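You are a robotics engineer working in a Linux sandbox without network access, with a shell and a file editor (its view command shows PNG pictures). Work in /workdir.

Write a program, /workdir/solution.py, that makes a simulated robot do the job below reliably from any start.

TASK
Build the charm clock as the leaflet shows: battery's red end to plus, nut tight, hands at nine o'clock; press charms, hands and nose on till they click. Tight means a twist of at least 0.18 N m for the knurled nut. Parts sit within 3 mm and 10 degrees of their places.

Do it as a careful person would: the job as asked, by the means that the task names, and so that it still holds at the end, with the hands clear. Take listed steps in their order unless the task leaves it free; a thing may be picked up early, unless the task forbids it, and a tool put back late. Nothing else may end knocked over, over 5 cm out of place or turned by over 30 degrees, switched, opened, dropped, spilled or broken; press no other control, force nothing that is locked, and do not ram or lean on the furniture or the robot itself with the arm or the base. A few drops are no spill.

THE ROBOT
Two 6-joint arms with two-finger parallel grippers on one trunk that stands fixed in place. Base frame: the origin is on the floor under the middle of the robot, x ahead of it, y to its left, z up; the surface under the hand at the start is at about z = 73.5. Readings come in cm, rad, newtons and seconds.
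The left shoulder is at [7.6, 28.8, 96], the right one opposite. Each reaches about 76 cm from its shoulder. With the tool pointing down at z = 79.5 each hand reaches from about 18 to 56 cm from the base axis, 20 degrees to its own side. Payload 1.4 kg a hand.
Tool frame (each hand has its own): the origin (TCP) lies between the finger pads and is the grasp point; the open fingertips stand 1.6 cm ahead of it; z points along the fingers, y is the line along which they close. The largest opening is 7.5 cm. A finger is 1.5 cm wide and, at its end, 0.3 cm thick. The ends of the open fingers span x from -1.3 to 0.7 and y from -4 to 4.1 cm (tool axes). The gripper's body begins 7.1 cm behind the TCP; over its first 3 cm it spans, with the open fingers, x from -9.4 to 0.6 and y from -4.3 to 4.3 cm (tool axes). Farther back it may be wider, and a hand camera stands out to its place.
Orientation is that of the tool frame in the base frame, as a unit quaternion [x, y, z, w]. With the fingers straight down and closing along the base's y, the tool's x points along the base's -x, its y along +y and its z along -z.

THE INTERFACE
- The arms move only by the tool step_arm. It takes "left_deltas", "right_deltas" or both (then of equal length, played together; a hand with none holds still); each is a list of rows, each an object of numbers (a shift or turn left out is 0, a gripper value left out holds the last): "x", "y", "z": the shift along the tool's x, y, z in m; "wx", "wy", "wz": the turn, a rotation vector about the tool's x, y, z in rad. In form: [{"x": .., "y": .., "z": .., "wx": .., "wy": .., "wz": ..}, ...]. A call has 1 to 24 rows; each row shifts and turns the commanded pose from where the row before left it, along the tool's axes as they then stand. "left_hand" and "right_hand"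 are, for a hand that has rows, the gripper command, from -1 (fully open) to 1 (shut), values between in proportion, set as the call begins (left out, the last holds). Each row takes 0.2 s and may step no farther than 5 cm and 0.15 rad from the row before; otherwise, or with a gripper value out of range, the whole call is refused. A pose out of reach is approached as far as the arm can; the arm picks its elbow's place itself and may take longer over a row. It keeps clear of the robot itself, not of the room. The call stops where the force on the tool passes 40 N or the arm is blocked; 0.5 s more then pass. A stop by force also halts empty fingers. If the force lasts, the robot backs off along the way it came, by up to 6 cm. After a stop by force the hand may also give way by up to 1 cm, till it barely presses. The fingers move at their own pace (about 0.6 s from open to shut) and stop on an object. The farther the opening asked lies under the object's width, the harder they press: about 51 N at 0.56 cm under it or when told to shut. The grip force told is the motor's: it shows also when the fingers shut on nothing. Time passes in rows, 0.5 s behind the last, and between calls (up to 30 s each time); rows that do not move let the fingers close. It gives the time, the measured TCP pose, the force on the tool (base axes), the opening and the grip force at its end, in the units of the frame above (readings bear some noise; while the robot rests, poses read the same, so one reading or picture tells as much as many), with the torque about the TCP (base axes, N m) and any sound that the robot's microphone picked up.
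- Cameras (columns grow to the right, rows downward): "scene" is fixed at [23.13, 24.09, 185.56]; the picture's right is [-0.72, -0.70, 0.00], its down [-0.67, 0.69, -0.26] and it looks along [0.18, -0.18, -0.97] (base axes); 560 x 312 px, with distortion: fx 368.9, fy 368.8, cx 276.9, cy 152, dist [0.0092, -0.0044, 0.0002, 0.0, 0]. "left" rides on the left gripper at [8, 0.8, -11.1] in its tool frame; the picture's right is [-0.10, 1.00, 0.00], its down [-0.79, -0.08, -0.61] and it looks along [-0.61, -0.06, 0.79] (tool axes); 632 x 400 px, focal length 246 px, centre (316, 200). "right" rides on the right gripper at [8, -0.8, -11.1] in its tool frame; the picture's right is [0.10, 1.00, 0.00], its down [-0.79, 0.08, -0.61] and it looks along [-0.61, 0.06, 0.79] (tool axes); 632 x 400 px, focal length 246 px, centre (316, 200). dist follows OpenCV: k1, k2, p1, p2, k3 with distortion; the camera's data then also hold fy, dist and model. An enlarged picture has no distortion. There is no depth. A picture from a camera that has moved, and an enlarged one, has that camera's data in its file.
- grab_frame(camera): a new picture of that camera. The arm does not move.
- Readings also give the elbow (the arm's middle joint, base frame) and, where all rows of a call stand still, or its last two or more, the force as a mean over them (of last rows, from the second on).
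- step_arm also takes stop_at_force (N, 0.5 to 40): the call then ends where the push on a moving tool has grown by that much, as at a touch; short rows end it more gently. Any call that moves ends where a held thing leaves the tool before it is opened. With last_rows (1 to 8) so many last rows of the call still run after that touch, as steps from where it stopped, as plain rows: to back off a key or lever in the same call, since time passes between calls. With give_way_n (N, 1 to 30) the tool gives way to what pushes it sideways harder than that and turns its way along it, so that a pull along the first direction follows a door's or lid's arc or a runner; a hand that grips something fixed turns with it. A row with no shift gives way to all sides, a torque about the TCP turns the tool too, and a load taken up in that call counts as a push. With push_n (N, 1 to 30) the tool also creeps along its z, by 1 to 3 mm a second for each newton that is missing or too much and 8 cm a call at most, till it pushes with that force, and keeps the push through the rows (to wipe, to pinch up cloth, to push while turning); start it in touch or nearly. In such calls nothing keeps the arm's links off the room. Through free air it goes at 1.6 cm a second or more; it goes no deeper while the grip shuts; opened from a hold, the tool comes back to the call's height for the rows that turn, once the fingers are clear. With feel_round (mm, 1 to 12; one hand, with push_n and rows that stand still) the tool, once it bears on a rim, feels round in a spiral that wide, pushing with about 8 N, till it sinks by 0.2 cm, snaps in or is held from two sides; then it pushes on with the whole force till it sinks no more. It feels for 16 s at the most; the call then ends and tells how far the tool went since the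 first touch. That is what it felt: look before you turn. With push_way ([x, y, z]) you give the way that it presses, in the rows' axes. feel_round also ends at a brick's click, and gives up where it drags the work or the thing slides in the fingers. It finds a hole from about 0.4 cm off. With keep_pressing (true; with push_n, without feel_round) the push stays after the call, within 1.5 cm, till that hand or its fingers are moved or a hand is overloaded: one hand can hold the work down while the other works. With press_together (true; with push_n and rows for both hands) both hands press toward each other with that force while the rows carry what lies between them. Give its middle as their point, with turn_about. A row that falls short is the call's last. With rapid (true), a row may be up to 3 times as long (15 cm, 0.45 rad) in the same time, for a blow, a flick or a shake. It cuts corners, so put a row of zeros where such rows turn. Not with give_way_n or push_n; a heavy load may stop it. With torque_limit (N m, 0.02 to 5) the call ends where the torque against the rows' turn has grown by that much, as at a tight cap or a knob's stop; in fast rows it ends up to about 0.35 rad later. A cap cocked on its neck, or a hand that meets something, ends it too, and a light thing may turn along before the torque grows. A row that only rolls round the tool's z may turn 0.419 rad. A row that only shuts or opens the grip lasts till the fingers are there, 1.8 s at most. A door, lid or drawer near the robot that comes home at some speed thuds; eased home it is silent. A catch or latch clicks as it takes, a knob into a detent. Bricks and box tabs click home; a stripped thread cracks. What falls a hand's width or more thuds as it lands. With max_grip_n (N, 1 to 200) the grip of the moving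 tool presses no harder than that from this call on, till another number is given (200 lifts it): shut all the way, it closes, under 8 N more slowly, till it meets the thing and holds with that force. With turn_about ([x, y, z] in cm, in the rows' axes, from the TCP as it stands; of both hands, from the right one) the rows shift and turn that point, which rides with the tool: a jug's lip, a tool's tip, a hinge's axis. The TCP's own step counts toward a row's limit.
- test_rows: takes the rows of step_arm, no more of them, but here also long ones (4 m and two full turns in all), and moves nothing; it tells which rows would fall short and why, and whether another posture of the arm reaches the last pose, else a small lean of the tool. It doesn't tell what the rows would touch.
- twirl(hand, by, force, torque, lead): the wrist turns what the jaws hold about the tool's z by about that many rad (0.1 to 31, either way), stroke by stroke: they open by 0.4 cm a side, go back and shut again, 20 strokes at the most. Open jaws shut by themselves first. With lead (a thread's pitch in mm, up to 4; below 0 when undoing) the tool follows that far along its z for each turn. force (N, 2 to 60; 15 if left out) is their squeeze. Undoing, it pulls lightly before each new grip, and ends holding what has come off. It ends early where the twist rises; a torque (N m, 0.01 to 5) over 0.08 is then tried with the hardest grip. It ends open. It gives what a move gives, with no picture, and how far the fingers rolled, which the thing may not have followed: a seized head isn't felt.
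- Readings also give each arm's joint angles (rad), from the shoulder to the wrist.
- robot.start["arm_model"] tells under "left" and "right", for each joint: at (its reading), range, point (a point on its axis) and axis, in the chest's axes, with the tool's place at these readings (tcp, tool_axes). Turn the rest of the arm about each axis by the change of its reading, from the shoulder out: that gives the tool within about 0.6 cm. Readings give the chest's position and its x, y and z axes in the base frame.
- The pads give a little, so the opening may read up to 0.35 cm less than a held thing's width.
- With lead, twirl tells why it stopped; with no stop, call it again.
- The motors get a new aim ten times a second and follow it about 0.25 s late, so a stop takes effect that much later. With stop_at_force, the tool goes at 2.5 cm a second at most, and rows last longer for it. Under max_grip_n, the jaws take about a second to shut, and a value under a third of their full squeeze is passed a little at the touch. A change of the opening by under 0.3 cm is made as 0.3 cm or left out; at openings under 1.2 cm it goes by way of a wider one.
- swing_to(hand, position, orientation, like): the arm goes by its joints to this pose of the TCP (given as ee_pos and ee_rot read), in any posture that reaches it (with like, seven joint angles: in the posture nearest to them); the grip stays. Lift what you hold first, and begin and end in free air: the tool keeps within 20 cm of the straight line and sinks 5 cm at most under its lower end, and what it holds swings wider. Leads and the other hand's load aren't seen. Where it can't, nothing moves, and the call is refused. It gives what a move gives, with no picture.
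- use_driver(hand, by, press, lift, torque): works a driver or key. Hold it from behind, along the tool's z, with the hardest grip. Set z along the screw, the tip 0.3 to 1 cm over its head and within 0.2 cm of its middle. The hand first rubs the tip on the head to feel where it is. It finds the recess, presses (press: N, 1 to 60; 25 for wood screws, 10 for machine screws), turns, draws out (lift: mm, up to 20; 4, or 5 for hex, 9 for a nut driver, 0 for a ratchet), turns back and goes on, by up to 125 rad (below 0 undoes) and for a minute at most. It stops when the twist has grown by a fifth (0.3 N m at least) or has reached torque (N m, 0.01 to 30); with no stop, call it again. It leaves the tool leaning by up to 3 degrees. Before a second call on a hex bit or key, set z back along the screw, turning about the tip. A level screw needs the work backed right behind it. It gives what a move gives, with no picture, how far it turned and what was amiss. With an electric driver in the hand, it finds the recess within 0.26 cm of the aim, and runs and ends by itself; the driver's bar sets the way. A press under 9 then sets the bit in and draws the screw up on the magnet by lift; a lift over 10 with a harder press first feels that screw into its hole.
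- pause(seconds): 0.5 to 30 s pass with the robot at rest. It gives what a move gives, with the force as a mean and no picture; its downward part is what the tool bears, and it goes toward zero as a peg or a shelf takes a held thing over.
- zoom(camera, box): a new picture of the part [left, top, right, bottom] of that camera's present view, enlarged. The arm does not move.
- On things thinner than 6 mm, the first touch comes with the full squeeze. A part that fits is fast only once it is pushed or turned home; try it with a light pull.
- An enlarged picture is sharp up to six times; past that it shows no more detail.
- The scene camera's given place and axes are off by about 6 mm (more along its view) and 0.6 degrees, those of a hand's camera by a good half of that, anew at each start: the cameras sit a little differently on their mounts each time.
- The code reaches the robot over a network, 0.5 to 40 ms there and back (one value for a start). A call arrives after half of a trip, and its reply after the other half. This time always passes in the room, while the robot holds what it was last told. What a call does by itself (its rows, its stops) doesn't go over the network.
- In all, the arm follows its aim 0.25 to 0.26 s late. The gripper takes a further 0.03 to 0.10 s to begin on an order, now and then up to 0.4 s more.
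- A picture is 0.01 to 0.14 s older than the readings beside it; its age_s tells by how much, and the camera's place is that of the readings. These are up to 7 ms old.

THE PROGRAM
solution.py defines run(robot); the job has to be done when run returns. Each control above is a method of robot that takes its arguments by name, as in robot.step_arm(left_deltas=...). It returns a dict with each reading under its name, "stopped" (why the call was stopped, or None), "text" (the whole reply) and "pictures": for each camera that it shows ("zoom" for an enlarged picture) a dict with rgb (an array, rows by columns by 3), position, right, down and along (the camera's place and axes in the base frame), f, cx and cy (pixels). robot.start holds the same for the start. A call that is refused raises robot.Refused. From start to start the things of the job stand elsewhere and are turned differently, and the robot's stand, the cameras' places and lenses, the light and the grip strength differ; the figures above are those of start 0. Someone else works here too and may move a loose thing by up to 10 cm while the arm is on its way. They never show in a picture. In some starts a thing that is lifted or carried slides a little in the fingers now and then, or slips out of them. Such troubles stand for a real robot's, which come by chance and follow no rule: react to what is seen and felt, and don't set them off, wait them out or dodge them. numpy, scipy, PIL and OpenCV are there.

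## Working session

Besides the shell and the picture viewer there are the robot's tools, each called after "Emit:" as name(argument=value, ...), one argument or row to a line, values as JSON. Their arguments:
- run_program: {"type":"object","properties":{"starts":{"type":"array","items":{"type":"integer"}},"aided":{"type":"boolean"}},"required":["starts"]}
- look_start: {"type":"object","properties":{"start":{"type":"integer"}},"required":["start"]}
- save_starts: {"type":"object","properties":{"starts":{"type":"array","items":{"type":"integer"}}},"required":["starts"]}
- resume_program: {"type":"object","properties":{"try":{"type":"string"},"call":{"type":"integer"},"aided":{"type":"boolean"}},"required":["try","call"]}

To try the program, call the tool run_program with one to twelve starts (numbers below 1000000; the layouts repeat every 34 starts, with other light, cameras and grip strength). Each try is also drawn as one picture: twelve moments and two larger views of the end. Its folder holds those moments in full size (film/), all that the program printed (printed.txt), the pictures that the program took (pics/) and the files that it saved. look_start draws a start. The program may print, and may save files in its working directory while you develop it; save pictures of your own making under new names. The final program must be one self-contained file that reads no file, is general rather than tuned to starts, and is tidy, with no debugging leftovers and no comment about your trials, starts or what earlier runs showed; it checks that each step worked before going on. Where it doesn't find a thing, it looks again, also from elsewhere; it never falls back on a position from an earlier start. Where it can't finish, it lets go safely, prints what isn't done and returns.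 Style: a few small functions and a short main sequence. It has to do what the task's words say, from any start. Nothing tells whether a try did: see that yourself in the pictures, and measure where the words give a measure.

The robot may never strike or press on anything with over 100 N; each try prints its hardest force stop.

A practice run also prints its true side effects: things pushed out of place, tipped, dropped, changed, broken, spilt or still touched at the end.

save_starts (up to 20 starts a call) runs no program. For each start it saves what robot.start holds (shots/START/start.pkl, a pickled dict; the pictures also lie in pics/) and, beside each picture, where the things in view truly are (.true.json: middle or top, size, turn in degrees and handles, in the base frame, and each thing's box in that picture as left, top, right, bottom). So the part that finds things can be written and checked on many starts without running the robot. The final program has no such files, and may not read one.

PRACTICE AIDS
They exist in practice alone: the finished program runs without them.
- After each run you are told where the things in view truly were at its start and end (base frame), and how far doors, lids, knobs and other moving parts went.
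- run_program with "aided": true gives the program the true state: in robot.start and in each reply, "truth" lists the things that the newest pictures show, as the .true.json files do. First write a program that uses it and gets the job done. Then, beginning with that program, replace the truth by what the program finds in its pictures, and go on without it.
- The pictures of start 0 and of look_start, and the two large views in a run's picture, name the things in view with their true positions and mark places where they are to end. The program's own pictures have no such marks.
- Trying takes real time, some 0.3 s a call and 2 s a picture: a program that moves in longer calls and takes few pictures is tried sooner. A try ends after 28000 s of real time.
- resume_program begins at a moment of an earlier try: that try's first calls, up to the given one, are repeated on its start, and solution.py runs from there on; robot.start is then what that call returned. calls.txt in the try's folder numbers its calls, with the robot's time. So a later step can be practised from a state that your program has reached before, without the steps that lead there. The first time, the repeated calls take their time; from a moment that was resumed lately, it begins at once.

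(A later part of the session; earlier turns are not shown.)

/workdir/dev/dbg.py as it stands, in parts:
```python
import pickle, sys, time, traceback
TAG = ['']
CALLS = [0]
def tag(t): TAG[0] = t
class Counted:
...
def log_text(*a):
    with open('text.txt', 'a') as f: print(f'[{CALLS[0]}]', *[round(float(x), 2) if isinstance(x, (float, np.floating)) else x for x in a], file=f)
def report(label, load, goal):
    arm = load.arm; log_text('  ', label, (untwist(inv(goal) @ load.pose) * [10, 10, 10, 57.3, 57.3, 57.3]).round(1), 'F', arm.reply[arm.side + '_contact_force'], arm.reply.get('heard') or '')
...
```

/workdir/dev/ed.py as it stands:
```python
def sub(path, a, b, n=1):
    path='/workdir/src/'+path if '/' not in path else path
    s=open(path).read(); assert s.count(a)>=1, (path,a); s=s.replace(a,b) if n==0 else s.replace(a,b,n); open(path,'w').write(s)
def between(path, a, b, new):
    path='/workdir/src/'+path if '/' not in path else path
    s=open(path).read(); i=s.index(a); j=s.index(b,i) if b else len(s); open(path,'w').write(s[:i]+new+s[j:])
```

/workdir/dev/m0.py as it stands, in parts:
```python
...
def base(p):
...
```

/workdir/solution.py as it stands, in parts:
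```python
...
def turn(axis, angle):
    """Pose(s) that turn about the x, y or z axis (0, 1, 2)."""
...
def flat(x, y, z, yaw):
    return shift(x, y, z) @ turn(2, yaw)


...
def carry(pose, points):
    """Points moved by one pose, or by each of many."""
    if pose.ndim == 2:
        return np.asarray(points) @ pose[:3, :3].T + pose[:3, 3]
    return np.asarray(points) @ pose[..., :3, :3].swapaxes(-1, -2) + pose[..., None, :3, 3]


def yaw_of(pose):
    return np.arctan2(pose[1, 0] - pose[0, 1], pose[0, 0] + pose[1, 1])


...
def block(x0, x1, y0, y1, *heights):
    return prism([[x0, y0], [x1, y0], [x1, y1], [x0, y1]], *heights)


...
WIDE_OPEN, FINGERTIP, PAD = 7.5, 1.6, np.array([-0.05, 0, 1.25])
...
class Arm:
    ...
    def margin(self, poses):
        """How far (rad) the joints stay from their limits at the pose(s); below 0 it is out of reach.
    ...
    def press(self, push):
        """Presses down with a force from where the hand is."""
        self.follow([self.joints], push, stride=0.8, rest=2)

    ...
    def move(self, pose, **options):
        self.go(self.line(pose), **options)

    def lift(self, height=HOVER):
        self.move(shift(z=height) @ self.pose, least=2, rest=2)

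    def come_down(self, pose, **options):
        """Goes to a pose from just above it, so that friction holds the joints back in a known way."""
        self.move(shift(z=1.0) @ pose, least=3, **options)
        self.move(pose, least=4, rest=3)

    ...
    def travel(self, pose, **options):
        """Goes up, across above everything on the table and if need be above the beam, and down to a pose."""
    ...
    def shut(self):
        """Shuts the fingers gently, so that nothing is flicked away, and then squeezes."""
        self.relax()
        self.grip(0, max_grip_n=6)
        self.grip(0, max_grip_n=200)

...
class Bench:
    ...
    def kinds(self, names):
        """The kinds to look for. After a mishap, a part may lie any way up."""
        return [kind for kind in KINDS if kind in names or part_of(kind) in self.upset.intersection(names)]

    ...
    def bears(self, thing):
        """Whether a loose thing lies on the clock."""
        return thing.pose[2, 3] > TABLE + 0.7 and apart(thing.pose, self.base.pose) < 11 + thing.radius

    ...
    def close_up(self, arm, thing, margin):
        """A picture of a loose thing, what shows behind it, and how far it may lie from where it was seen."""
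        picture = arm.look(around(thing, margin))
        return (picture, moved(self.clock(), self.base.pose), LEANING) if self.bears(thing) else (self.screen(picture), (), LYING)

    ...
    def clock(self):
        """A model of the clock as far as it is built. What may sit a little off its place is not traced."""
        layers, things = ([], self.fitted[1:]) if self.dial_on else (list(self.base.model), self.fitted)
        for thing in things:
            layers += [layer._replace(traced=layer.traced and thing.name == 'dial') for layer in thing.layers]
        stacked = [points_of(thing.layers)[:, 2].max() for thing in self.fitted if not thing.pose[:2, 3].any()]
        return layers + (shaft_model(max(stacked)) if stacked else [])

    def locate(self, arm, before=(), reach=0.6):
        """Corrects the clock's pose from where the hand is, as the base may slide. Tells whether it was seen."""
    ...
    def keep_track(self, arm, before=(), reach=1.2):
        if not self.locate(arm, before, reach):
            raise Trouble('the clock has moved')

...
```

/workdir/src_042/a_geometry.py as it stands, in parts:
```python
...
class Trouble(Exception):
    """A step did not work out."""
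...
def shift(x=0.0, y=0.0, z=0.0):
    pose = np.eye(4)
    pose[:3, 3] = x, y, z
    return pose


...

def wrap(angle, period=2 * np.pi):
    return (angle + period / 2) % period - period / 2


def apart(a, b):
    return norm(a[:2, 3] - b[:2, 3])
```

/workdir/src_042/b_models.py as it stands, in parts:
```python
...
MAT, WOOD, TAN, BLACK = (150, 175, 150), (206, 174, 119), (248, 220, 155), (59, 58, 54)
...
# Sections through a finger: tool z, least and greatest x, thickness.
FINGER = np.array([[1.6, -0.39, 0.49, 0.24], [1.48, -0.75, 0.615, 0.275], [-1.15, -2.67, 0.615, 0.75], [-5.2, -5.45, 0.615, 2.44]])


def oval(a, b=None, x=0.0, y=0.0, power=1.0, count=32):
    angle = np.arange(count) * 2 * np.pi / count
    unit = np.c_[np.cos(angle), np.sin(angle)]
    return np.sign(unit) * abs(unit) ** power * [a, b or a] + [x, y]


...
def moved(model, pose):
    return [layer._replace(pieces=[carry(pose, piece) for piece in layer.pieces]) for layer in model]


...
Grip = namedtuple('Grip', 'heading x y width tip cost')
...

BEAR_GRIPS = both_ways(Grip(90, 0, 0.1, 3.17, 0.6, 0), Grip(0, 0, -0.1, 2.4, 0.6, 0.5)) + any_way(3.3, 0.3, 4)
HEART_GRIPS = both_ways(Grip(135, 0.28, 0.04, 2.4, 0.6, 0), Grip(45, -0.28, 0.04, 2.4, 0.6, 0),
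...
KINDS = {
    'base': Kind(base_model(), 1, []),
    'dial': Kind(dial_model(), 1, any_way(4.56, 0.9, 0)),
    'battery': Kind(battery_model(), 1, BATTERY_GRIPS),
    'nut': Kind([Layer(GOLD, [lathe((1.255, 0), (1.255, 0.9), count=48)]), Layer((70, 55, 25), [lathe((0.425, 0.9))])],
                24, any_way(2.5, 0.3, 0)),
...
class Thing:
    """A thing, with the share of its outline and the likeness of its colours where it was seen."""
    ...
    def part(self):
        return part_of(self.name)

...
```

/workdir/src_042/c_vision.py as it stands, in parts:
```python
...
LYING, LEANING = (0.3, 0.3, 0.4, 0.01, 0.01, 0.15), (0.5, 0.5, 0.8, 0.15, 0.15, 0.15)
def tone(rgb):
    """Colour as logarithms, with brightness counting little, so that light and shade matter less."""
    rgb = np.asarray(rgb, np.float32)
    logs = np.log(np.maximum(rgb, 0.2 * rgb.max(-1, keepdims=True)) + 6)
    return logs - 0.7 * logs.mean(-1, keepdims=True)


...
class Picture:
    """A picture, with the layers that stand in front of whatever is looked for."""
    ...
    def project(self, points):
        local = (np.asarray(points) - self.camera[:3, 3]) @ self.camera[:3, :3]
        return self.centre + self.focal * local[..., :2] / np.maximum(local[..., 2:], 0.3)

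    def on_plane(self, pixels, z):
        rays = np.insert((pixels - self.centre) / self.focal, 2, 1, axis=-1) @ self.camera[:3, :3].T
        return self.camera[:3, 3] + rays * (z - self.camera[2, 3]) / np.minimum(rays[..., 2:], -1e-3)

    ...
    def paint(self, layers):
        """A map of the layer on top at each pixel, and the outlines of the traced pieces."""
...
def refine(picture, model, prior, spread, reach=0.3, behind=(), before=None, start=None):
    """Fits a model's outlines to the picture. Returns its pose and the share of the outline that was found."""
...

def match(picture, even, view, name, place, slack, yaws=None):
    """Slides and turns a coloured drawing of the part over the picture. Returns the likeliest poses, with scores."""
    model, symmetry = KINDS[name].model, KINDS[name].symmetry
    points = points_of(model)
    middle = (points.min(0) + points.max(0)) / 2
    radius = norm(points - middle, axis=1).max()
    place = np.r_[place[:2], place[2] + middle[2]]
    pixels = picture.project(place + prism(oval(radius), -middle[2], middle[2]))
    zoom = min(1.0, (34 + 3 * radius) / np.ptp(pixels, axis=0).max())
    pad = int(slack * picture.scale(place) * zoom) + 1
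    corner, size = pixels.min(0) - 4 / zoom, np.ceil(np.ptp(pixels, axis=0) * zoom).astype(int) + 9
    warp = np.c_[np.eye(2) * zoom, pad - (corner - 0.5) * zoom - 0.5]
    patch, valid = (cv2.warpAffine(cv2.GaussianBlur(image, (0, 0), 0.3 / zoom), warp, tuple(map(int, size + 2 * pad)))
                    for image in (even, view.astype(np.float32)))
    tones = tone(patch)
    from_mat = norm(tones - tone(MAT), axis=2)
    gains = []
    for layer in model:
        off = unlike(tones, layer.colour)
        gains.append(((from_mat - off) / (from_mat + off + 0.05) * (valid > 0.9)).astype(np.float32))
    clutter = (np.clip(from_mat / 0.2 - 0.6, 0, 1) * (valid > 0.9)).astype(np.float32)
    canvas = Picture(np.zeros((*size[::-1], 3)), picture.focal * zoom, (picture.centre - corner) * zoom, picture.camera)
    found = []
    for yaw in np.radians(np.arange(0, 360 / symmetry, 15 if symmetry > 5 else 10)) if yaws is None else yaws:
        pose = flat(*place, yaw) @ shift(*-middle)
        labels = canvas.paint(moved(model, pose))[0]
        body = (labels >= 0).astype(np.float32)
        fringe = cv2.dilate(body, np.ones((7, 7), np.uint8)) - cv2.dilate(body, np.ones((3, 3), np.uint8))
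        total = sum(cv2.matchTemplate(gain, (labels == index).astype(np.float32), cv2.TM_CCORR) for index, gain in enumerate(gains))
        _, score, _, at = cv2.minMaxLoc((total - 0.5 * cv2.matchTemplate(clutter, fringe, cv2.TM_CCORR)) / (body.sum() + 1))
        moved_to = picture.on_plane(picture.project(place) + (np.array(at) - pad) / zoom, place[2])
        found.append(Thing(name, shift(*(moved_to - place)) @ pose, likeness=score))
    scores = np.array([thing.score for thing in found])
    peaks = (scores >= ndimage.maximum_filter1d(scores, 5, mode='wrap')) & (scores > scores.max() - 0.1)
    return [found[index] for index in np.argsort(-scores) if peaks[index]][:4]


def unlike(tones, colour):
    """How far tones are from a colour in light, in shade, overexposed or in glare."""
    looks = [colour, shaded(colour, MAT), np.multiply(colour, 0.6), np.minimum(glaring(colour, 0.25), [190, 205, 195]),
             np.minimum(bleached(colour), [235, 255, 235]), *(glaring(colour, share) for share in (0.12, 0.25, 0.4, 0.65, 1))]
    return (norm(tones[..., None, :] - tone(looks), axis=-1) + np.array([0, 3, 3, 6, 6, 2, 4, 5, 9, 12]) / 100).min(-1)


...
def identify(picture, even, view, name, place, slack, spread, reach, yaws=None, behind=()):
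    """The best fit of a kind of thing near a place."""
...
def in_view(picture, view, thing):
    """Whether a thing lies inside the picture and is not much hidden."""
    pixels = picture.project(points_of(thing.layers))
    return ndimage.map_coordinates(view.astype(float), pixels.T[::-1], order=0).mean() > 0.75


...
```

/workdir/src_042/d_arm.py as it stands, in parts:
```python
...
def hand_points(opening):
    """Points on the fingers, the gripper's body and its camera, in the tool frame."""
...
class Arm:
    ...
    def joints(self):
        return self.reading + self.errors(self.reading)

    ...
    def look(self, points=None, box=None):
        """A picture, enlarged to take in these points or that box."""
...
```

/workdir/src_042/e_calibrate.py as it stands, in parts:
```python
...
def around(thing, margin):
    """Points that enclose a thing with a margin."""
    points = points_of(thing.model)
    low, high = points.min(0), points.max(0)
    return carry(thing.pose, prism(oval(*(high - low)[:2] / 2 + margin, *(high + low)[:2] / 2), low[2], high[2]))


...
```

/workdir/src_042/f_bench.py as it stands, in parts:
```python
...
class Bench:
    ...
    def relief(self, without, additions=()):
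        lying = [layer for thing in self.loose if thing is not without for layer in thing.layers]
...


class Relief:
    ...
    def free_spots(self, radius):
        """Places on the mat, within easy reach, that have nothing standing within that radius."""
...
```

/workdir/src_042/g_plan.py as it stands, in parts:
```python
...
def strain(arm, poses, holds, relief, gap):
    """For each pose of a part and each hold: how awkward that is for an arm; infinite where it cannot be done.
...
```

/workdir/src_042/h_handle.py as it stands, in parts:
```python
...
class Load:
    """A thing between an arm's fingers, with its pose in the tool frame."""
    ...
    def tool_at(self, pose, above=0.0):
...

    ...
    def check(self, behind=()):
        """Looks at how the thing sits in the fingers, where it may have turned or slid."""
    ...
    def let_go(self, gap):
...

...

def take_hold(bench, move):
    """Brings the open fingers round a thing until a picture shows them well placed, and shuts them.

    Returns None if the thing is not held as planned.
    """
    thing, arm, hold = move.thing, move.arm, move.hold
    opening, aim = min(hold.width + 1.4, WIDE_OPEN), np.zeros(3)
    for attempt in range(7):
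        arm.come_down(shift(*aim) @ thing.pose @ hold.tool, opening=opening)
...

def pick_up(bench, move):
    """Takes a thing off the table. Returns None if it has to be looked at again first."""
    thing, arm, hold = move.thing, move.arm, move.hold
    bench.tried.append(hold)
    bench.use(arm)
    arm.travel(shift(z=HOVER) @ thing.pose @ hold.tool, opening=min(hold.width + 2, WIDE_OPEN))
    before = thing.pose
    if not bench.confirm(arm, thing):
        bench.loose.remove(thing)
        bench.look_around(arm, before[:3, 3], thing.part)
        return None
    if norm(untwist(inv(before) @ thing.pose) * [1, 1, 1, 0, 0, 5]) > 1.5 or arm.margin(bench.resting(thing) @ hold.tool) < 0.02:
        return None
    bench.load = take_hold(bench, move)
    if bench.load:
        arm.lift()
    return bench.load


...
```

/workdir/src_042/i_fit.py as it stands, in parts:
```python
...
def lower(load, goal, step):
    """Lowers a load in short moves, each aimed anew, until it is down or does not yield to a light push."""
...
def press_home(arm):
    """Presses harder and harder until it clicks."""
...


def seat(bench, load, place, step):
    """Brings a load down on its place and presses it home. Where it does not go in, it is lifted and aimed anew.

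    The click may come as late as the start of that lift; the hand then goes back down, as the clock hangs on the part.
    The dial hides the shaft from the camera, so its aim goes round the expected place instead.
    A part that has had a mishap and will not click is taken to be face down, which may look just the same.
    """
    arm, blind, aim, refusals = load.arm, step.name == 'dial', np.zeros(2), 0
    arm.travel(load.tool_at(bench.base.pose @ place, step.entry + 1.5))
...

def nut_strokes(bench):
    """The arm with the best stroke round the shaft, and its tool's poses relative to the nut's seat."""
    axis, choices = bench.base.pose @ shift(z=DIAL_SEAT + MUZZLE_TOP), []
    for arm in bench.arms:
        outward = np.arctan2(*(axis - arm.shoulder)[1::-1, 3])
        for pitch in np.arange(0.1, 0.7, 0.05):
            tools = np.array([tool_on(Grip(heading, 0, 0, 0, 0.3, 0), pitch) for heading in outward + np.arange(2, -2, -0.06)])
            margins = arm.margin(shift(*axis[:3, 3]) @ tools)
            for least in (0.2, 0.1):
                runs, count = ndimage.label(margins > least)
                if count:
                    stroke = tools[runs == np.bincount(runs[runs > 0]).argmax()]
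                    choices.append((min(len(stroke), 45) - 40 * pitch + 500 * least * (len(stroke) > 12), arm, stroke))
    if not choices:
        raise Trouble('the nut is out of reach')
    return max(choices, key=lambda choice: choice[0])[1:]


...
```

```bash
cd /workdir/dev; python - <<'E'
from ed import *
sub('a_geometry.py','''def wrap(angle, period=2 * np.pi):
    return (angle + period / 2) % period - period / 2


''','')
sub('/workdir/dev/dbg.py',"TAG = ['']\n","TAG = ['']\ndef wrap(angle, period=2 * np.pi): return (angle + period / 2) % period - period / 2\n")
sub('b_models.py','Grip(0, 0, -0.1, 2.4, 0.6, 0.5)','Grip(0, 0, -0.1, 2.33, 0.6, 0.5)')
sub('b_models.py','''FINGER = np.array([[1.6, -0.39, 0.49, 0.24], [1.48, -0.75, 0.615, 0.275], [-1.15, -2.67, 0.615, 0.75], [-5.2, -5.45, 0.615, 2.44]])''',
'''FINGER = np.array([[1.6, -0.39, 0.49, 0.24], [1.48, -0.75, 0.615, 0.275],
                   [-1.15, -2.67, 0.615, 0.75], [-5.2, -5.45, 0.615, 2.44]])''')
# match
sub('c_vision.py','''def match(picture, even, view, name, place, slack, yaws=None):''','''def colour_votes(patch, valid, model):
    """For each pixel: how much more it is like each layer than like the mat, and how far it is unlike the mat."""
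    tones, gains = tone(patch), []
    from_mat = norm(tones - tone(MAT), axis=2)
    for layer in model:
        off = unlike(tones, layer.colour)
        gains.append(((from_mat - off) / (from_mat + off + 0.05) * valid).astype(np.float32))
    return gains, (np.clip(from_mat / 0.2 - 0.6, 0, 1) * valid).astype(np.float32)


def best_shift(labels, gains, clutter):
    """Where a drawing agrees best with these votes, and how well."""
    body = (labels >= 0).astype(np.float32)
    fringe = cv2.dilate(body, np.ones((7, 7), np.uint8)) - cv2.dilate(body, np.ones((3, 3), np.uint8))
    total = sum(cv2.matchTemplate(gain, (labels == index).astype(np.float32), cv2.TM_CCORR) for index, gain in enumerate(gains))
    _, score, _, at = cv2.minMaxLoc((total - 0.5 * cv2.matchTemplate(clutter, fringe, cv2.TM_CCORR)) / (body.sum() + 1))
    return np.array(at), score


def match(picture, even, view, name, place, slack, yaws=None):''')
between('c_vision.py','''    tones = tone(patch)
    from_mat''','    canvas = Picture(','''    gains, clutter = colour_votes(patch, valid > 0.9, model)
''')
between('c_vision.py','''        labels = canvas.paint(moved(model, pose))[0]''','        found.append(Thing(name, shift(*(moved_to','''        at, score = best_shift(canvas.paint(moved(model, pose))[0], gains, clutter)
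        moved_to = picture.on_plane(picture.project(place) + (at - pad) / zoom, place[2])
''')
# take_hold
between('h_handle.py','def take_hold(bench, move):','def pick_up(','''def encircle(bench, move, opening):
    """Brings the open fingers round a thing until a picture shows them well placed. Tells whether that came about."""
    thing, arm, hold, aim = move.thing, move.arm, move.hold, np.zeros(3)
    for attempt in range(7):
        arm.come_down(shift(*aim) @ thing.pose @ hold.tool, opening=opening)
        aim -= 0.4 * np.clip(arm.miss(thing.pose @ hold.tool), -0.3, 0.3)
        tag('round')  # DBG
        picture, behind, spread = bench.close_up(arm, thing, 0.8)
        pose, share = refine(picture, thing.model, thing.pose, np.divide(spread, 2), 0.4, behind)
        log_text('   round', share, 'by reading', arm.miss(thing.pose @ hold.tool), 'seen', arm.miss(pose @ hold.tool))  # DBG
        if share > 0.35:
            thing.pose = pose
        miss = norm(arm.miss(thing.pose @ hold.tool) / [0.5, 0.5, 0.14 + 0.015 * attempt])
        if miss < 1:
            return True
        arm.lift()
        if miss > 5:
            break
    return False


def take_hold(bench, move):
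    """Shuts the fingers on a thing. Unless it is then held as planned, it is let go and None is returned."""
    thing, arm, hold = move.thing, move.arm, move.hold
    opening = min(hold.width + 1.4, WIDE_OPEN)
    if not encircle(bench, move, opening):
        return None
    grasp = inv(arm.pose) @ thing.pose
    load = Load(arm, thing, shift(y=inv(hold.tool)[1, 3] - grasp[1, 3]) @ grasp)
    arm.shut()
    log_text('gripped', arm.opening, hold.width, arm.miss(thing.pose @ hold.tool), arm.reply[arm.side + '_grip_force'])  # DBG
    if not load.gone and (not hold.exact or abs(arm.opening + 0.1 - hold.width) < 0.45):
        seen = load.check(moved(bench.clock(), bench.base.pose) if bench.bears(thing) else ())
        log_text('   grasp error', (inv(load.grasp) - hold.tool)[:3] @ np.r_[PAD, 1], 'tips', load.tips)  # DBG
        reaches = arm.margin(load.tool_at(move.stop)) > min(arm.margin(move.stop @ hold.tool) - 0.03, 0.12)
        square = arm.opening > hold.width - 0.16 - 0.03 * len(bench.tried)
        if not move.final or seen and reaches and square and load.tips > KINDS[thing.name].least_tip:
            return load
    return load.let_go(opening - arm.opening)


''')
between('i_fit.py','def seat(bench, load, place, step):','def nut_strokes','''def touch_down(bench, load, place, step, aim, leeway):
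    """Looks at the clock and the load, lowers it and looks again. Returns how far from its place it has come to rest."""
    sighted = step.name != 'dial'
    if sighted:
        bench.keep_track(load.arm, load.layers, 0.6)
    load.check(moved(bench.clock(), bench.base.pose))
    if load.tips < KINDS[step.name].least_tip - leeway:
        raise Trouble(f'the {step.name} has slid too deep between the fingers')
    load.arm.clicked = False
    lower(load, shift(*aim) @ bench.base.pose @ place, step)
    report('touch', load, bench.base.pose @ place)  # DBG
    if sighted:
        bench.locate(load.arm, load.layers)
    return (load.pose - bench.base.pose @ place)[:3, 3]


def seat(bench, load, place, step):
    """Brings a load down on its place and presses it home. Where it does not go in, it is lifted and aimed anew.

    The click may come as late as the start of that lift; the hand then goes back down, as the clock hangs on the part.
    The dial hides the shaft from the camera, so its aim goes round the expected place instead.
    A part that has had a mishap and will not click is taken to be face down, which may look just the same.
    """
    arm, blind, aim, refusals = load.arm, step.name == 'dial', np.zeros(2), 0
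    arm.travel(load.tool_at(bench.base.pose @ place, step.entry + 1.5))
    for attempt in range(9):
        miss = touch_down(bench, load, place, step, aim, 0.02 * max(6 - attempt, 0))
        log_text('   MISS', step.name, arm.side, 'aim', aim * 10, 'miss', miss * 10, 'tips', load.tips)  # DBG
        entered = not load.gone and miss[2] < step.rest + 0.5 and norm(miss[:2]) < step.slack
        if entered and step.clicks:
            press_home(arm)
        arm.press(0)
        down = arm.pose
        if arm.clicked or entered and not step.clicks:
            return
        arm.lift(max(step.entry - miss[2], 0) + 4.5)
        if arm.clicked:
            return arm.move(down, least=4, rest=3)
        refusals += entered
        if refusals == 3:
            break
        arm.move(load.tool_at(bench.base.pose @ place, max(step.entry, miss[2]) + 1.5), least=2, rest=2)
        aim = oval(0.3, count=7)[3 * attempt % 7] * (attempt > 0) if blind else aim - 0.5 * np.clip(miss[:2], -0.2, 0.2)
    if refusals == 3 and f'{step.name}, face down' in bench.kinds([step.name]):
        load.thing.name += ', face down'
    raise Trouble(f'the {step.name} does not go on')


''')
E
cd /workdir; diff src_042/c_vision.py src/c_vision.py; dev/final.sh; awk 'length>130 {print FILENAME": "FNR": "length": "$0}' solution.py
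```

```text
183a184,202
> def colour_votes(patch, valid, model):
>     """For each pixel: how much more it is like each layer than like the mat, and how far it is unlike the mat."""
>     tones, gains = tone(patch), []
>     from_mat = norm(tones - tone(MAT), axis=2)
>     for layer in model:
>         off = unlike(tones, layer.colour)
>         gains.append(((from_mat - off) / (from_mat + off + 0.05) * valid).astype(np.float32))
>     return gains, (np.clip(from_mat / 0.2 - 0.6, 0, 1) * valid).astype(np.float32)
> 
> 
> def best_shift(labels, gains, clutter):
>     """Where a drawing agrees best with these votes, and how well."""
>     body = (labels >= 0).astype(np.float32)
>     fringe = cv2.dilate(body, np.ones((7, 7), np.uint8)) - cv2.dilate(body, np.ones((3, 3), np.uint8))
>     total = sum(cv2.matchTemplate(gain, (labels == index).astype(np.float32), cv2.TM_CCORR) for index, gain in enumerate(gains))
>     _, score, _, at = cv2.minMaxLoc((total - 0.5 * cv2.matchTemplate(clutter, fringe, cv2.TM_CCORR)) / (body.sum() + 1))
>     return np.array(at), score
> 
> 
198,204c217
<     tones = tone(patch)
<     from_mat = norm(tones - tone(MAT), axis=2)
<     gains = []
<     for layer in model:
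<         off = unlike(tones, layer.colour)
<         gains.append(((from_mat - off) / (from_mat + off + 0.05) * (valid > 0.9)).astype(np.float32))
<     clutter = (np.clip(from_mat / 0.2 - 0.6, 0, 1) * (valid > 0.9)).astype(np.float32)
---
>     gains, clutter = colour_votes(patch, valid > 0.9, model)
209,214c222,223
<         labels = canvas.paint(moved(model, pose))[0]
<         body = (labels >= 0).astype(np.float32)
<         fringe = cv2.dilate(body, np.ones((7, 7), np.uint8)) - cv2.dilate(body, np.ones((3, 3), np.uint8))
<         total = sum(cv2.matchTemplate(gain, (labels == index).astype(np.float32), cv2.TM_CCORR) for index, gain in enumerate(gains))
<         _, score, _, at = cv2.minMaxLoc((total - 0.5 * cv2.matchTemplate(clutter, fringe, cv2.TM_CCORR)) / (body.sum() + 1))
<         moved_to = picture.on_plane(picture.project(place) + (np.array(at) - pad) / zoom, place[2])
---
>         at, score = best_shift(canvas.paint(moved(model, pose))[0], gains, clutter)
>         moved_to = picture.on_plane(picture.project(place) + (at - pad) / zoom, place[2])
1782 solution.py
solution.py: 639: 137:                 if thing.share > share and thing.score > score and in_view(picture, view, thing) and not any(map(thing.overlaps, found)):
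solution.py: 692: 131:         points += [[(x, side * (opening / 2 + y), z) for x in np.linspace(back, front, 5) for y in (0, thick) for side in (-1, 1)]]
solution.py: 919: 141:         index = norm(joints[:, None] - chosen, axis=2).min(1).argmax() if len(chosen) > 1 else norm(joints - joints.mean(0), axis=1).argmin()
solution.py: 985: 135:         picture = arm.look(np.vstack([around(base, 1.5 if len(sightings) > 1 else 5), carry(arm.pose, block(0, 0, -4.5, 4.5, -1, 2))]))
solution.py: 1097: 139:             fits = [identify(picture, even, view, name, place, 3.5, LEANING, 0.3, behind=clock) for place in carry(self.base.pose, places)]
solution.py: 1318: 132:                 onward = np.minimum(onward, (strain(arm, stops, chosen, room, 1.0) + costs + [hold.cost for hold in chosen]).min(1))
solution.py: 1374: 137:             guesses = [shift(*slide * self.arm.pose[:3, 0]) @ prior @ turn(2, yaw) for slide in (0, -0.5, 0.5) for yaw in (0, -0.3, 0.3)]
solution.py: 1547: 135:         stops = [flat(*spot, yaw_of(load.pose) + yaw) for spot in relief.free_spots(load.thing.radius + 1.5) for yaw in (0, -0.8, 0.8)]
```

```bash
cd /workdir/dev; python - <<'E'
from ed import *
sub('c_vision.py',"""                if thing.share > share and thing.score > score and in_view(picture, view, thing) and not any(map(thing.overlaps, found)):
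""","""                sure = thing.share > share and thing.score > score and in_view(picture, view, thing)
                if sure and not any(map(thing.overlaps, found)):
""")
sub('d_arm.py',"""        points += [[(x, side * (opening / 2 + y), z) for x in np.linspace(back, front, 5) for y in (0, thick) for side in (-1, 1)]]
""","""        points.append([(x, side * (opening / 2 + y), z)
                       for x in np.linspace(back, front, 5) for y in (0, thick) for side in (-1, 1)])
""")
sub('e_calibrate.py',"""        index = norm(joints[:, None] - chosen, axis=2).min(1).argmax() if len(chosen) > 1 else norm(joints - joints.mean(0), axis=1).argmin()
""","""        novelty = norm(joints[:, None] - chosen, axis=2).min(1)
        index = novelty.argmax() if len(chosen) > 1 else norm(joints - joints.mean(0), axis=1).argmin()
""")
sub('e_calibrate.py',"""        picture = arm.look(np.vstack([around(base, 1.5 if len(sightings) > 1 else 5), carry(arm.pose, block(0, 0, -4.5, 4.5, -1, 2))]))
""","""        jaws = carry(arm.pose, block(0, 0, -4.5, 4.5, -1, 2))
        picture = arm.look(np.vstack([around(base, 1.5 if len(sightings) > 1 else 5), jaws]))
""")
sub('f_bench.py',"""            fits = [identify(picture, even, view, name, place, 3.5, LEANING, 0.3, behind=clock) for place in carry(self.base.pose, places)]
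""","""            fits = [identify(picture, even, view, name, place, 3.5, LEANING, 0.3, behind=clock)
                    for place in carry(self.base.pose, places)]
""")
sub('g_plan.py',"""                onward = np.minimum(onward, (strain(arm, stops, chosen, room, 1.0) + costs + [hold.cost for hold in chosen]).min(1))
""","""                total = strain(arm, stops, chosen, room, 1.0) + costs + [hold.cost for hold in chosen]
                onward = np.minimum(onward, total.min(1))
""")
sub('h_handle.py',"""            guesses = [shift(*slide * self.arm.pose[:3, 0]) @ prior @ turn(2, yaw) for slide in (0, -0.5, 0.5) for yaw in (0, -0.3, 0.3)]
""","""            guesses = [shift(*slide * self.arm.pose[:3, 0]) @ prior @ turn(2, yaw)
                       for slide in (0, -0.5, 0.5) for yaw in (0, -0.3, 0.3)]
""")
sub('h_handle.py',"""        stops = [flat(*spot, yaw_of(load.pose) + yaw) for spot in relief.free_spots(load.thing.radius + 1.5) for yaw in (0, -0.8, 0.8)]
""","""        stops = [flat(*spot, yaw_of(load.pose) + yaw)
                 for spot in relief.free_spots(load.thing.radius + 1.5) for yaw in (0, -0.8, 0.8)]
""")
E
cd /workdir; cp -r src src_043; dev/final.sh; awk 'length>130' solution.py | wc -l; python - <<'E'
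import sys,pickle,glob,numpy as np,time
sys.path.insert(0,'/workdir')
import solution as S
print(len(S.KINDS), S.hand_points(3).shape)
E
```

```text
1790 solution.py
0
42 (216, 3)
```

Emit:
run_program(
  starts=[20,21,22,23,24,25,26],
)

```text
start 20: the program ran to its end; ended at 2256 s after 1254 calls; force stops 0; side effects: none; picture: runs/043_start20/film.png
truly, at the start (base frame, cm): bear face dial middle [42.9, 47.9, 74.3], turned 141.0 degrees; clock battery middle [60.6, 28.0, 74.2], turned 72.0 degrees; knurled nut middle [59.4, 7.5, 73.9], turned 176.0 degrees; red bear charm middle [33.6, -1.1, 74.0], turned 137.0 degrees; pink heart charm middle [40.4, 0.3, 74.0], turned -87.0 degrees; gold star charm middle [58.4, 2.0, 74.0], turned -91.0 degrees; yellow bear charm middle [37.7, -29.3, 74.0], turned 9.0 degrees; gold star charm middle [42.3, -13.3, 74.0], turned 111.0 degrees; pink heart charm middle [39.3, -7.6, 74.0], turned -116.0 degrees; blue bear charm middle [25.0, -1.0, 74.0], turned 148.0 degrees; pink heart charm middle [45.2, -5.3, 74.0], turned -87.0 degrees; gold star charm middle [33.8, -19.6, 74.0], turned -178.0 degrees; green bear charm middle [56.8, -3.8, 74.0], turned -66.0 degrees; gold star charm middle [51.7, -23.5, 74.0], turned 9.0 degrees; pink heart charm middle [50.1, 1.5, 74.0], turned -124.0 degrees; hour hand middle [63.3, -2.1, 73.9], turned -60.0 degrees
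truly, at the end (base frame, cm): bear face dial middle [45.9, 15.0, 77.4], turned -92.0 degrees; clock battery middle [40.3, 15.3, 75.4], turned -92.0 degrees; knurled nut middle [45.9, 15.0, 78.7], turned 27.0 degrees; red bear charm middle [54.3, 14.6, 77.8], turned -92.0 degrees; pink heart charm middle [52.8, 10.5, 77.8], turned -93.0 degrees; gold star charm middle [50.2, 21.9, 77.8], turned 123.0 degrees; yellow bear charm middle [45.6, 6.7, 77.8], turned -92.0 degrees; gold star charm middle [49.6, 7.7, 77.8], turned 51.0 degrees; pink heart charm middle [53.2, 18.8, 77.8], turned -93.0 degrees; blue bear charm middle [37.7, 15.3, 77.8], turned -92.0 degrees; pink heart charm middle [38.5, 11.1, 77.8], turned -92.0 degrees; gold star charm middle [42.1, 22.5, 77.8], turned -20.0 degrees; green bear charm middle [46.3, 23.3, 77.8], turned -92.0 degrees; gold star charm middle [41.3, 8.1, 77.8], turned 53.0 degrees; pink heart charm middle [38.8, 19.4, 77.8], turned -92.0 degrees; hour hand middle [46.0, 16.7, 79.8], turned -92.0 degrees
The clock is built.

start 21: the program ran to its end; ended at 1940 s after 1067 calls; force stops 0; side effects: none; picture: runs/043_start21/film.png
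truly, at the start (base frame, cm): bear face dial middle [48.2, 51.8, 74.3], turned -135.0 degrees; clock battery middle [59.8, 30.9, 74.2], turned 141.0 degrees; knurled nut middle [59.4, 20.4, 73.9], turned -54.0 degrees; red bear charm middle [45.6, -19.0, 74.0], turned 40.0 degrees; pink heart charm middle [30.2, 13.1, 74.0], turned -103.0 degrees; gold star charm middle [59.0, 8.1, 74.0], turned -118.0 degrees; yellow bear charm middle [33.8, -21.3, 74.0], turned 53.0 degrees; gold star charm middle [52.2, -18.5, 74.0], turned 40.0 degrees; pink heart charm middle [49.5, -8.0, 74.0], turned -86.0 degrees; blue bear charm middle [35.3, -2.5, 74.0], turned -147.0 degrees; pink heart charm middle [37.9, 6.8, 74.0], turned -63.0 degrees; gold star charm middle [42.6, -8.2, 74.0], turned -87.0 degrees; green bear charm middle [52.1, 5.4, 74.0], turned -66.0 degrees; gold star charm middle [40.0, -14.9, 74.0], turned 147.0 degrees; pink heart charm middle [46.7, 2.2, 74.0], turned -118.0 degrees; hour hand middle [57.5, -3.2, 73.9], turned -96.0 degrees
truly, at the end (base frame, cm): bear face dial middle [45.7, 19.8, 77.4], turned -91.0 degrees; clock battery middle [40.1, 19.8, 75.4], turned -90.0 degrees; knurled nut middle [45.7, 19.8, 78.7], turned 175.0 degrees; red bear charm middle [54.1, 19.7, 77.8], turned -90.0 degrees; pink heart charm middle [38.4, 15.7, 77.8], turned -91.0 degrees; gold star charm middle [41.7, 26.9, 77.8], turned -162.0 degrees; yellow bear charm middle [45.7, 11.5, 77.8], turned -90.0 degrees; gold star charm middle [41.4, 12.6, 77.8], turned 125.0 degrees; pink heart charm middle [38.5, 24.0, 77.8], turned -91.0 degrees; blue bear charm middle [37.5, 19.9, 77.8], turned -91.0 degrees; pink heart charm middle [52.9, 23.9, 77.8], turned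 -91.0 degrees; gold star charm middle [50.1, 26.9, 77.8], turned -90.0 degrees; green bear charm middle [45.9, 28.1, 77.8], turned -91.0 degrees; gold star charm middle [49.7, 12.5, 77.8], turned 125.0 degrees; pink heart charm middle [52.8, 15.6, 77.8], turned -90.0 degrees; hour hand middle [45.8, 21.5, 79.8], turned -91.0 degrees
The clock is built.

start 22: the program ran to its end; ended at 2633 s after 1365 calls; force stops 0; side effects: none; picture: runs/043_start22/film.png
truly, at the start (base frame, cm): bear face dial middle [42.2, 36.6, 74.3], turned 83.0 degrees; clock battery middle [61.2, 32.0, 74.2], turned 157.0 degrees; knurled nut middle [64.0, 1.8, 73.9], turned 47.0 degrees; red bear charm middle [46.0, -18.8, 74.0], turned -78.0 degrees; pink heart charm middle [37.8, -6.4, 74.0], turned -97.0 degrees; gold star charm middle [50.7, -16.5, 74.0], turned -88.0 degrees; yellow bear charm middle [18.3, -13.2, 74.0], turned -104.0 degrees; gold star charm middle [34.5, -26.4, 74.0], turned 111.0 degrees; pink heart charm middle [62.3, -7.3, 74.0], turned -121.0 degrees; blue bear charm middle [27.8, -0.6, 74.0], turned -23.0 degrees; pink heart charm middle [44.5, -10.8, 74.0], turned -118.0 degrees; gold star charm middle [37.0, -16.2, 74.0], turned -121.0 degrees; green bear charm middle [50.8, -4.9, 74.0], turned -91.0 degrees; gold star charm middle [50.5, -34.1, 74.0], turned -132.0 degrees; pink heart charm middle [45.5, -5.7, 74.0], turned -99.0 degrees; hour hand middle [58.2, 1.0, 73.9], turned 93.0 degrees
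truly, at the end (base frame, cm): bear face dial middle [40.7, 17.5, 77.4], turned -90.0 degrees; knurled nut middle [40.7, 17.5, 78.7], turned -81.0 degrees; red bear charm middle [46.0, -18.8, 74.0], turned -78.0 degrees; pink heart charm middle [37.8, -6.4, 74.0], turned -97.0 degrees; gold star charm middle [50.7, -16.5, 74.0], turned -88.0 degrees; yellow bear charm middle [18.3, -13.2, 74.0], turned -104.0 degrees; gold star charm middle [34.5, -26.4, 74.0], turned 111.0 degrees; pink heart charm middle [62.3, -7.3, 74.0], turned -121.0 degrees; blue bear charm middle [32.4, 17.5, 77.8], turned -89.0 degrees; pink heart charm middle [44.5, -10.8, 74.0], turned -118.0 degrees; gold star charm middle [37.0, -16.2, 74.0], turned -121.0 degrees; green bear charm middle [40.7, 25.8, 77.8], turned -90.0 degrees; gold star charm middle [50.5, -34.1, 74.0], turned -132.0 degrees; pink heart charm middle [45.5, -5.7, 74.0], turned -99.0 degrees; hour hand middle [25.5, 16.4, 73.9], turned 76.0 degrees; minute hand middle [56.1, -12.9, 73.9], turned -23.0 degrees
Stopped, as no yellow bear is to be seen within reach. Not done: yellow bear, red bear, heart, heart, heart, heart, star, star, star, star, hour hand, minute hand, nose

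start 23: the program ran to its end; ended at 1301 s after 586 calls; force stops 0; side effects: none; picture: runs/043_start23/film.png
truly, at the start (base frame, cm): bear face dial middle [36.6, 51.1, 74.3], turned -174.0 degrees; clock battery middle [60.9, 40.9, 74.2], turned 157.0 degrees; knurled nut middle [60.5, 19.9, 73.9], turned -29.0 degrees; red bear charm middle [33.5, -10.3, 74.0], turned -109.0 degrees; pink heart charm middle [29.8, 15.8, 74.0], turned -84.0 degrees; gold star charm middle [63.3, 2.0, 74.0], turned -146.0 degrees; yellow bear charm middle [20.4, -19.1, 74.0], turned -99.0 degrees; gold star charm middle [48.8, -14.1, 74.0], turned -82.0 degrees; pink heart charm middle [49.5, -3.9, 74.0], turned -124.0 degrees; blue bear charm middle [24.3, 2.6, 74.0], turned 45.0 degrees; pink heart charm middle [31.4, 6.2, 74.0], turned -72.0 degrees; gold star charm middle [39.6, -12.6, 74.0], turned 86.0 degrees; green bear charm middle [53.6, 4.4, 74.0], turned 161.0 degrees; gold star charm middle [57.7, -21.3, 74.0], turned 69.0 degrees; pink heart charm middle [43.9, 0.7, 74.0], turned -81.0 degrees; hour hand middle [64.5, 10.7, 73.9], turned -119.0 degrees
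truly, at the end (base frame, cm): bear face dial middle [45.8, 20.0, 77.4], turned -92.0 degrees; clock battery middle [40.1, 20.1, 75.4], turned -92.0 degrees; knurled nut middle [45.7, 20.0, 78.7], turned -178.0 degrees; red bear charm middle [33.5, -10.3, 74.0], turned -109.0 degrees; pink heart charm middle [29.8, 15.8, 74.0], turned -84.0 degrees; gold star charm middle [63.3, 2.0, 74.0], turned -146.0 degrees; yellow bear charm middle [20.4, -19.1, 74.0], turned -99.0 degrees; gold star charm middle [48.8, -14.1, 74.0], turned -82.0 degrees; pink heart charm middle [49.5, -3.9, 74.0], turned -124.0 degrees; blue bear charm middle [18.3, 8.3, 74.0], turned 36.0 degrees; pink heart charm middle [31.4, 6.2, 74.0], turned -72.0 degrees; gold star charm middle [39.6, -12.6, 74.0], turned 86.0 degrees; green bear charm middle [46.1, 28.3, 77.8], turned -91.0 degrees; gold star charm middle [57.7, -21.3, 74.0], turned 69.0 degrees; pink heart charm middle [43.9, 0.7, 74.0], turned -81.0 degrees; hour hand middle [64.5, 10.7, 73.9], turned -119.0 degrees
Stopped, as the right arm met something. Not done: blue bear, yellow bear, red bear, heart, heart, heart, heart, star, star, star, star, hour hand, minute hand, nose

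start 24: the program ran to its end; ended at 1974 s after 1089 calls; force stops 0; side effects: none; picture: runs/043_start24/film.png
truly, at the start (base frame, cm): bear face dial middle [37.5, 26.1, 74.3], turned -69.0 degrees; clock battery middle [56.2, 20.1, 74.2], turned 69.0 degrees; knurled nut middle [61.5, 1.2, 73.9], turned 99.0 degrees; red bear charm middle [42.1, -35.7, 74.0], turned 122.0 degrees; pink heart charm middle [38.7, -15.2, 74.0], turned -96.0 degrees; gold star charm middle [50.9, -28.1, 74.0], turned -83.0 degrees; yellow bear charm middle [31.6, -38.5, 74.0], turned 74.0 degrees; gold star charm middle [53.5, -45.7, 74.0], turned 23.0 degrees; pink heart charm middle [60.8, -25.4, 74.0], turned -74.0 degrees; blue bear charm middle [22.6, -15.7, 74.0], turned -61.0 degrees; pink heart charm middle [43.2, -21.7, 74.0], turned -82.0 degrees; gold star charm middle [42.9, -27.4, 74.0], turned 112.0 degrees; green bear charm middle [54.1, -17.6, 74.0], turned -103.0 degrees; gold star charm middle [47.2, -35.9, 74.0], turned -171.0 degrees; pink heart charm middle [43.6, -14.4, 74.0], turned -71.0 degrees; hour hand middle [61.6, -5.4, 73.9], turned 108.0 degrees
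truly, at the end (base frame, cm): bear face dial middle [45.7, 0.2, 77.4], turned -93.0 degrees; knurled nut middle [45.7, 0.2, 78.7], turned -144.0 degrees; red bear charm middle [54.0, -0.2, 77.8], turned -92.0 degrees; pink heart charm middle [53.0, 4.0, 77.8], turned -91.0 degrees; gold star charm middle [41.2, -6.9, 77.8], turned -163.0 degrees; yellow bear charm middle [45.4, -8.1, 77.8], turned -92.0 degrees; gold star charm middle [50.0, 7.3, 77.8], turned 51.0 degrees; pink heart charm middle [38.6, 4.7, 77.8], turned -91.0 degrees; blue bear charm middle [37.5, 0.6, 77.8], turned -93.0 degrees; pink heart charm middle [38.2, -3.6, 77.8], turned -93.0 degrees; gold star charm middle [41.9, 7.5, 77.8], turned -165.0 degrees; green bear charm middle [46.1, 8.5, 77.8], turned -93.0 degrees; gold star charm middle [49.4, -7.1, 77.8], turned 52.0 degrees; pink heart charm middle [52.6, -4.3, 77.8], turned -93.0 degrees; hour hand middle [45.7, 2.0, 79.8], turned -92.0 degrees; minute hand middle [48.4, 0.1, 80.8], turned -92.0 degrees
The clock is built.

start 25: the program ran to its end; ended at 2119 s after 1186 calls; force stops 0; side effects: none; picture: runs/043_start25/film.png
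truly, at the start (base frame, cm): bear face dial middle [47.4, 32.6, 74.3], turned 42.0 degrees; clock battery middle [62.0, -0.5, 74.2], turned -80.0 degrees; knurled nut middle [67.1, 10.8, 73.9], turned -14.0 degrees; red bear charm middle [38.3, -15.3, 74.0], turned -89.0 degrees; pink heart charm middle [29.6, -0.6, 74.0], turned -111.0 degrees; gold star charm middle [49.1, -16.2, 74.0], turned -32.0 degrees; yellow bear charm middle [28.2, -21.4, 74.0], turned 126.0 degrees; gold star charm middle [28.0, -29.8, 74.0], turned 27.0 degrees; pink heart charm middle [59.8, -25.2, 74.0], turned -85.0 degrees; blue bear charm middle [33.8, -9.3, 74.0], turned 110.0 degrees; pink heart charm middle [42.6, -14.8, 74.0], turned -92.0 degrees; gold star charm middle [34.4, -24.9, 74.0], turned -37.0 degrees; green bear charm middle [52.1, -9.9, 74.0], turned -93.0 degrees; gold star charm middle [42.3, -24.5, 74.0], turned 126.0 degrees; pink heart charm middle [46.7, -8.4, 74.0], turned -69.0 degrees; hour hand middle [67.6, -7.9, 73.9], turned -67.0 degrees
truly, at the end (base frame, cm): bear face dial middle [45.6, 5.3, 77.4], turned -91.0 degrees; clock battery middle [40.0, 5.4, 75.5], turned -90.0 degrees; knurled nut middle [45.6, 5.3, 78.7], turned -151.0 degrees; red bear charm middle [54.0, 5.1, 77.8], turned -92.0 degrees; pink heart charm middle [52.8, 9.3, 77.8], turned -90.0 degrees; gold star charm middle [49.9, 12.5, 77.8], turned -19.0 degrees; yellow bear charm middle [45.5, -3.0, 77.8], turned -91.0 degrees; gold star charm middle [41.2, -1.7, 77.8], turned 52.0 degrees; pink heart charm middle [38.4, 9.6, 77.8], turned -91.0 degrees; blue bear charm middle [37.4, 5.4, 77.8], turned -91.0 degrees; pink heart charm middle [38.2, 1.3, 77.8], turned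 -92.0 degrees; gold star charm middle [41.4, 12.6, 77.8], turned 52.0 degrees; green bear charm middle [45.8, 13.6, 77.8], turned -92.0 degrees; gold star charm middle [49.5, -2.1, 77.8], turned 125.0 degrees; pink heart charm middle [52.6, 1.0, 77.8], turned -91.0 degrees; hour hand middle [45.6, 7.0, 79.8], turned -91.0 degrees
The clock is built.

start 26: the program ran to its end; ended at 1947 s after 1059 calls; force stops 0; side effects: none; picture: runs/043_start26/film.png
truly, at the start (base frame, cm): bear face dial middle [50.0, 39.4, 74.3], turned 106.0 degrees; clock battery middle [65.8, 21.7, 74.2], turned 51.0 degrees; knurled nut middle [68.3, 9.1, 73.9], turned -1.0 degrees; red bear charm middle [35.6, -15.9, 74.0], turned -6.0 degrees; pink heart charm middle [36.8, -4.2, 74.0], turned -118.0 degrees; gold star charm middle [65.5, -5.4, 74.0], turned -91.0 degrees; yellow bear charm middle [51.7, -25.6, 74.0], turned -112.0 degrees; gold star charm middle [41.7, -32.5, 74.0], turned 38.0 degrees; pink heart charm middle [61.8, -12.6, 74.0], turned -98.0 degrees; blue bear charm middle [29.9, -7.2, 74.0], turned -56.0 degrees; pink heart charm middle [42.3, -4.0, 74.0], turned -90.0 degrees; gold star charm middle [42.2, -9.3, 74.0], turned 27.0 degrees; green bear charm middle [69.4, 0.3, 74.0], turned -97.0 degrees; gold star charm middle [57.1, -29.5, 74.0], turned 148.0 degrees; pink heart charm middle [51.0, -8.0, 74.0], turned -110.0 degrees; hour hand middle [60.3, -7.0, 73.9], turned -100.0 degrees
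truly, at the end (base frame, cm): bear face dial middle [50.9, 9.8, 77.4], turned -90.0 degrees; clock battery middle [45.3, 10.0, 75.5], turned -91.0 degrees; knurled nut middle [50.9, 9.9, 78.7], turned -97.0 degrees; red bear charm middle [59.3, 9.8, 77.8], turned -91.0 degrees; pink heart charm middle [58.0, 13.9, 77.8], turned -87.0 degrees; gold star charm middle [46.8, 17.1, 77.8], turned -18.0 degrees; yellow bear charm middle [51.0, 1.5, 77.8], turned -90.0 degrees; gold star charm middle [46.8, 2.5, 77.8], turned -162.0 degrees; pink heart charm middle [43.6, 14.0, 77.8], turned -91.0 degrees; blue bear charm middle [42.7, 9.8, 77.8], turned -90.0 degrees; pink heart charm middle [58.0, 5.6, 77.8], turned -90.0 degrees; gold star charm middle [55.1, 17.1, 77.8], turned -19.0 degrees; green bear charm middle [51.0, 18.1, 77.8], turned -90.0 degrees; gold star charm middle [55.2, 2.6, 77.8], turned -90.0 degrees; pink heart charm middle [43.6, 5.7, 77.8], turned -91.0 degrees; hour hand middle [50.9, 11.6, 79.8], turned -90.0 degrees
The clock is built.
```

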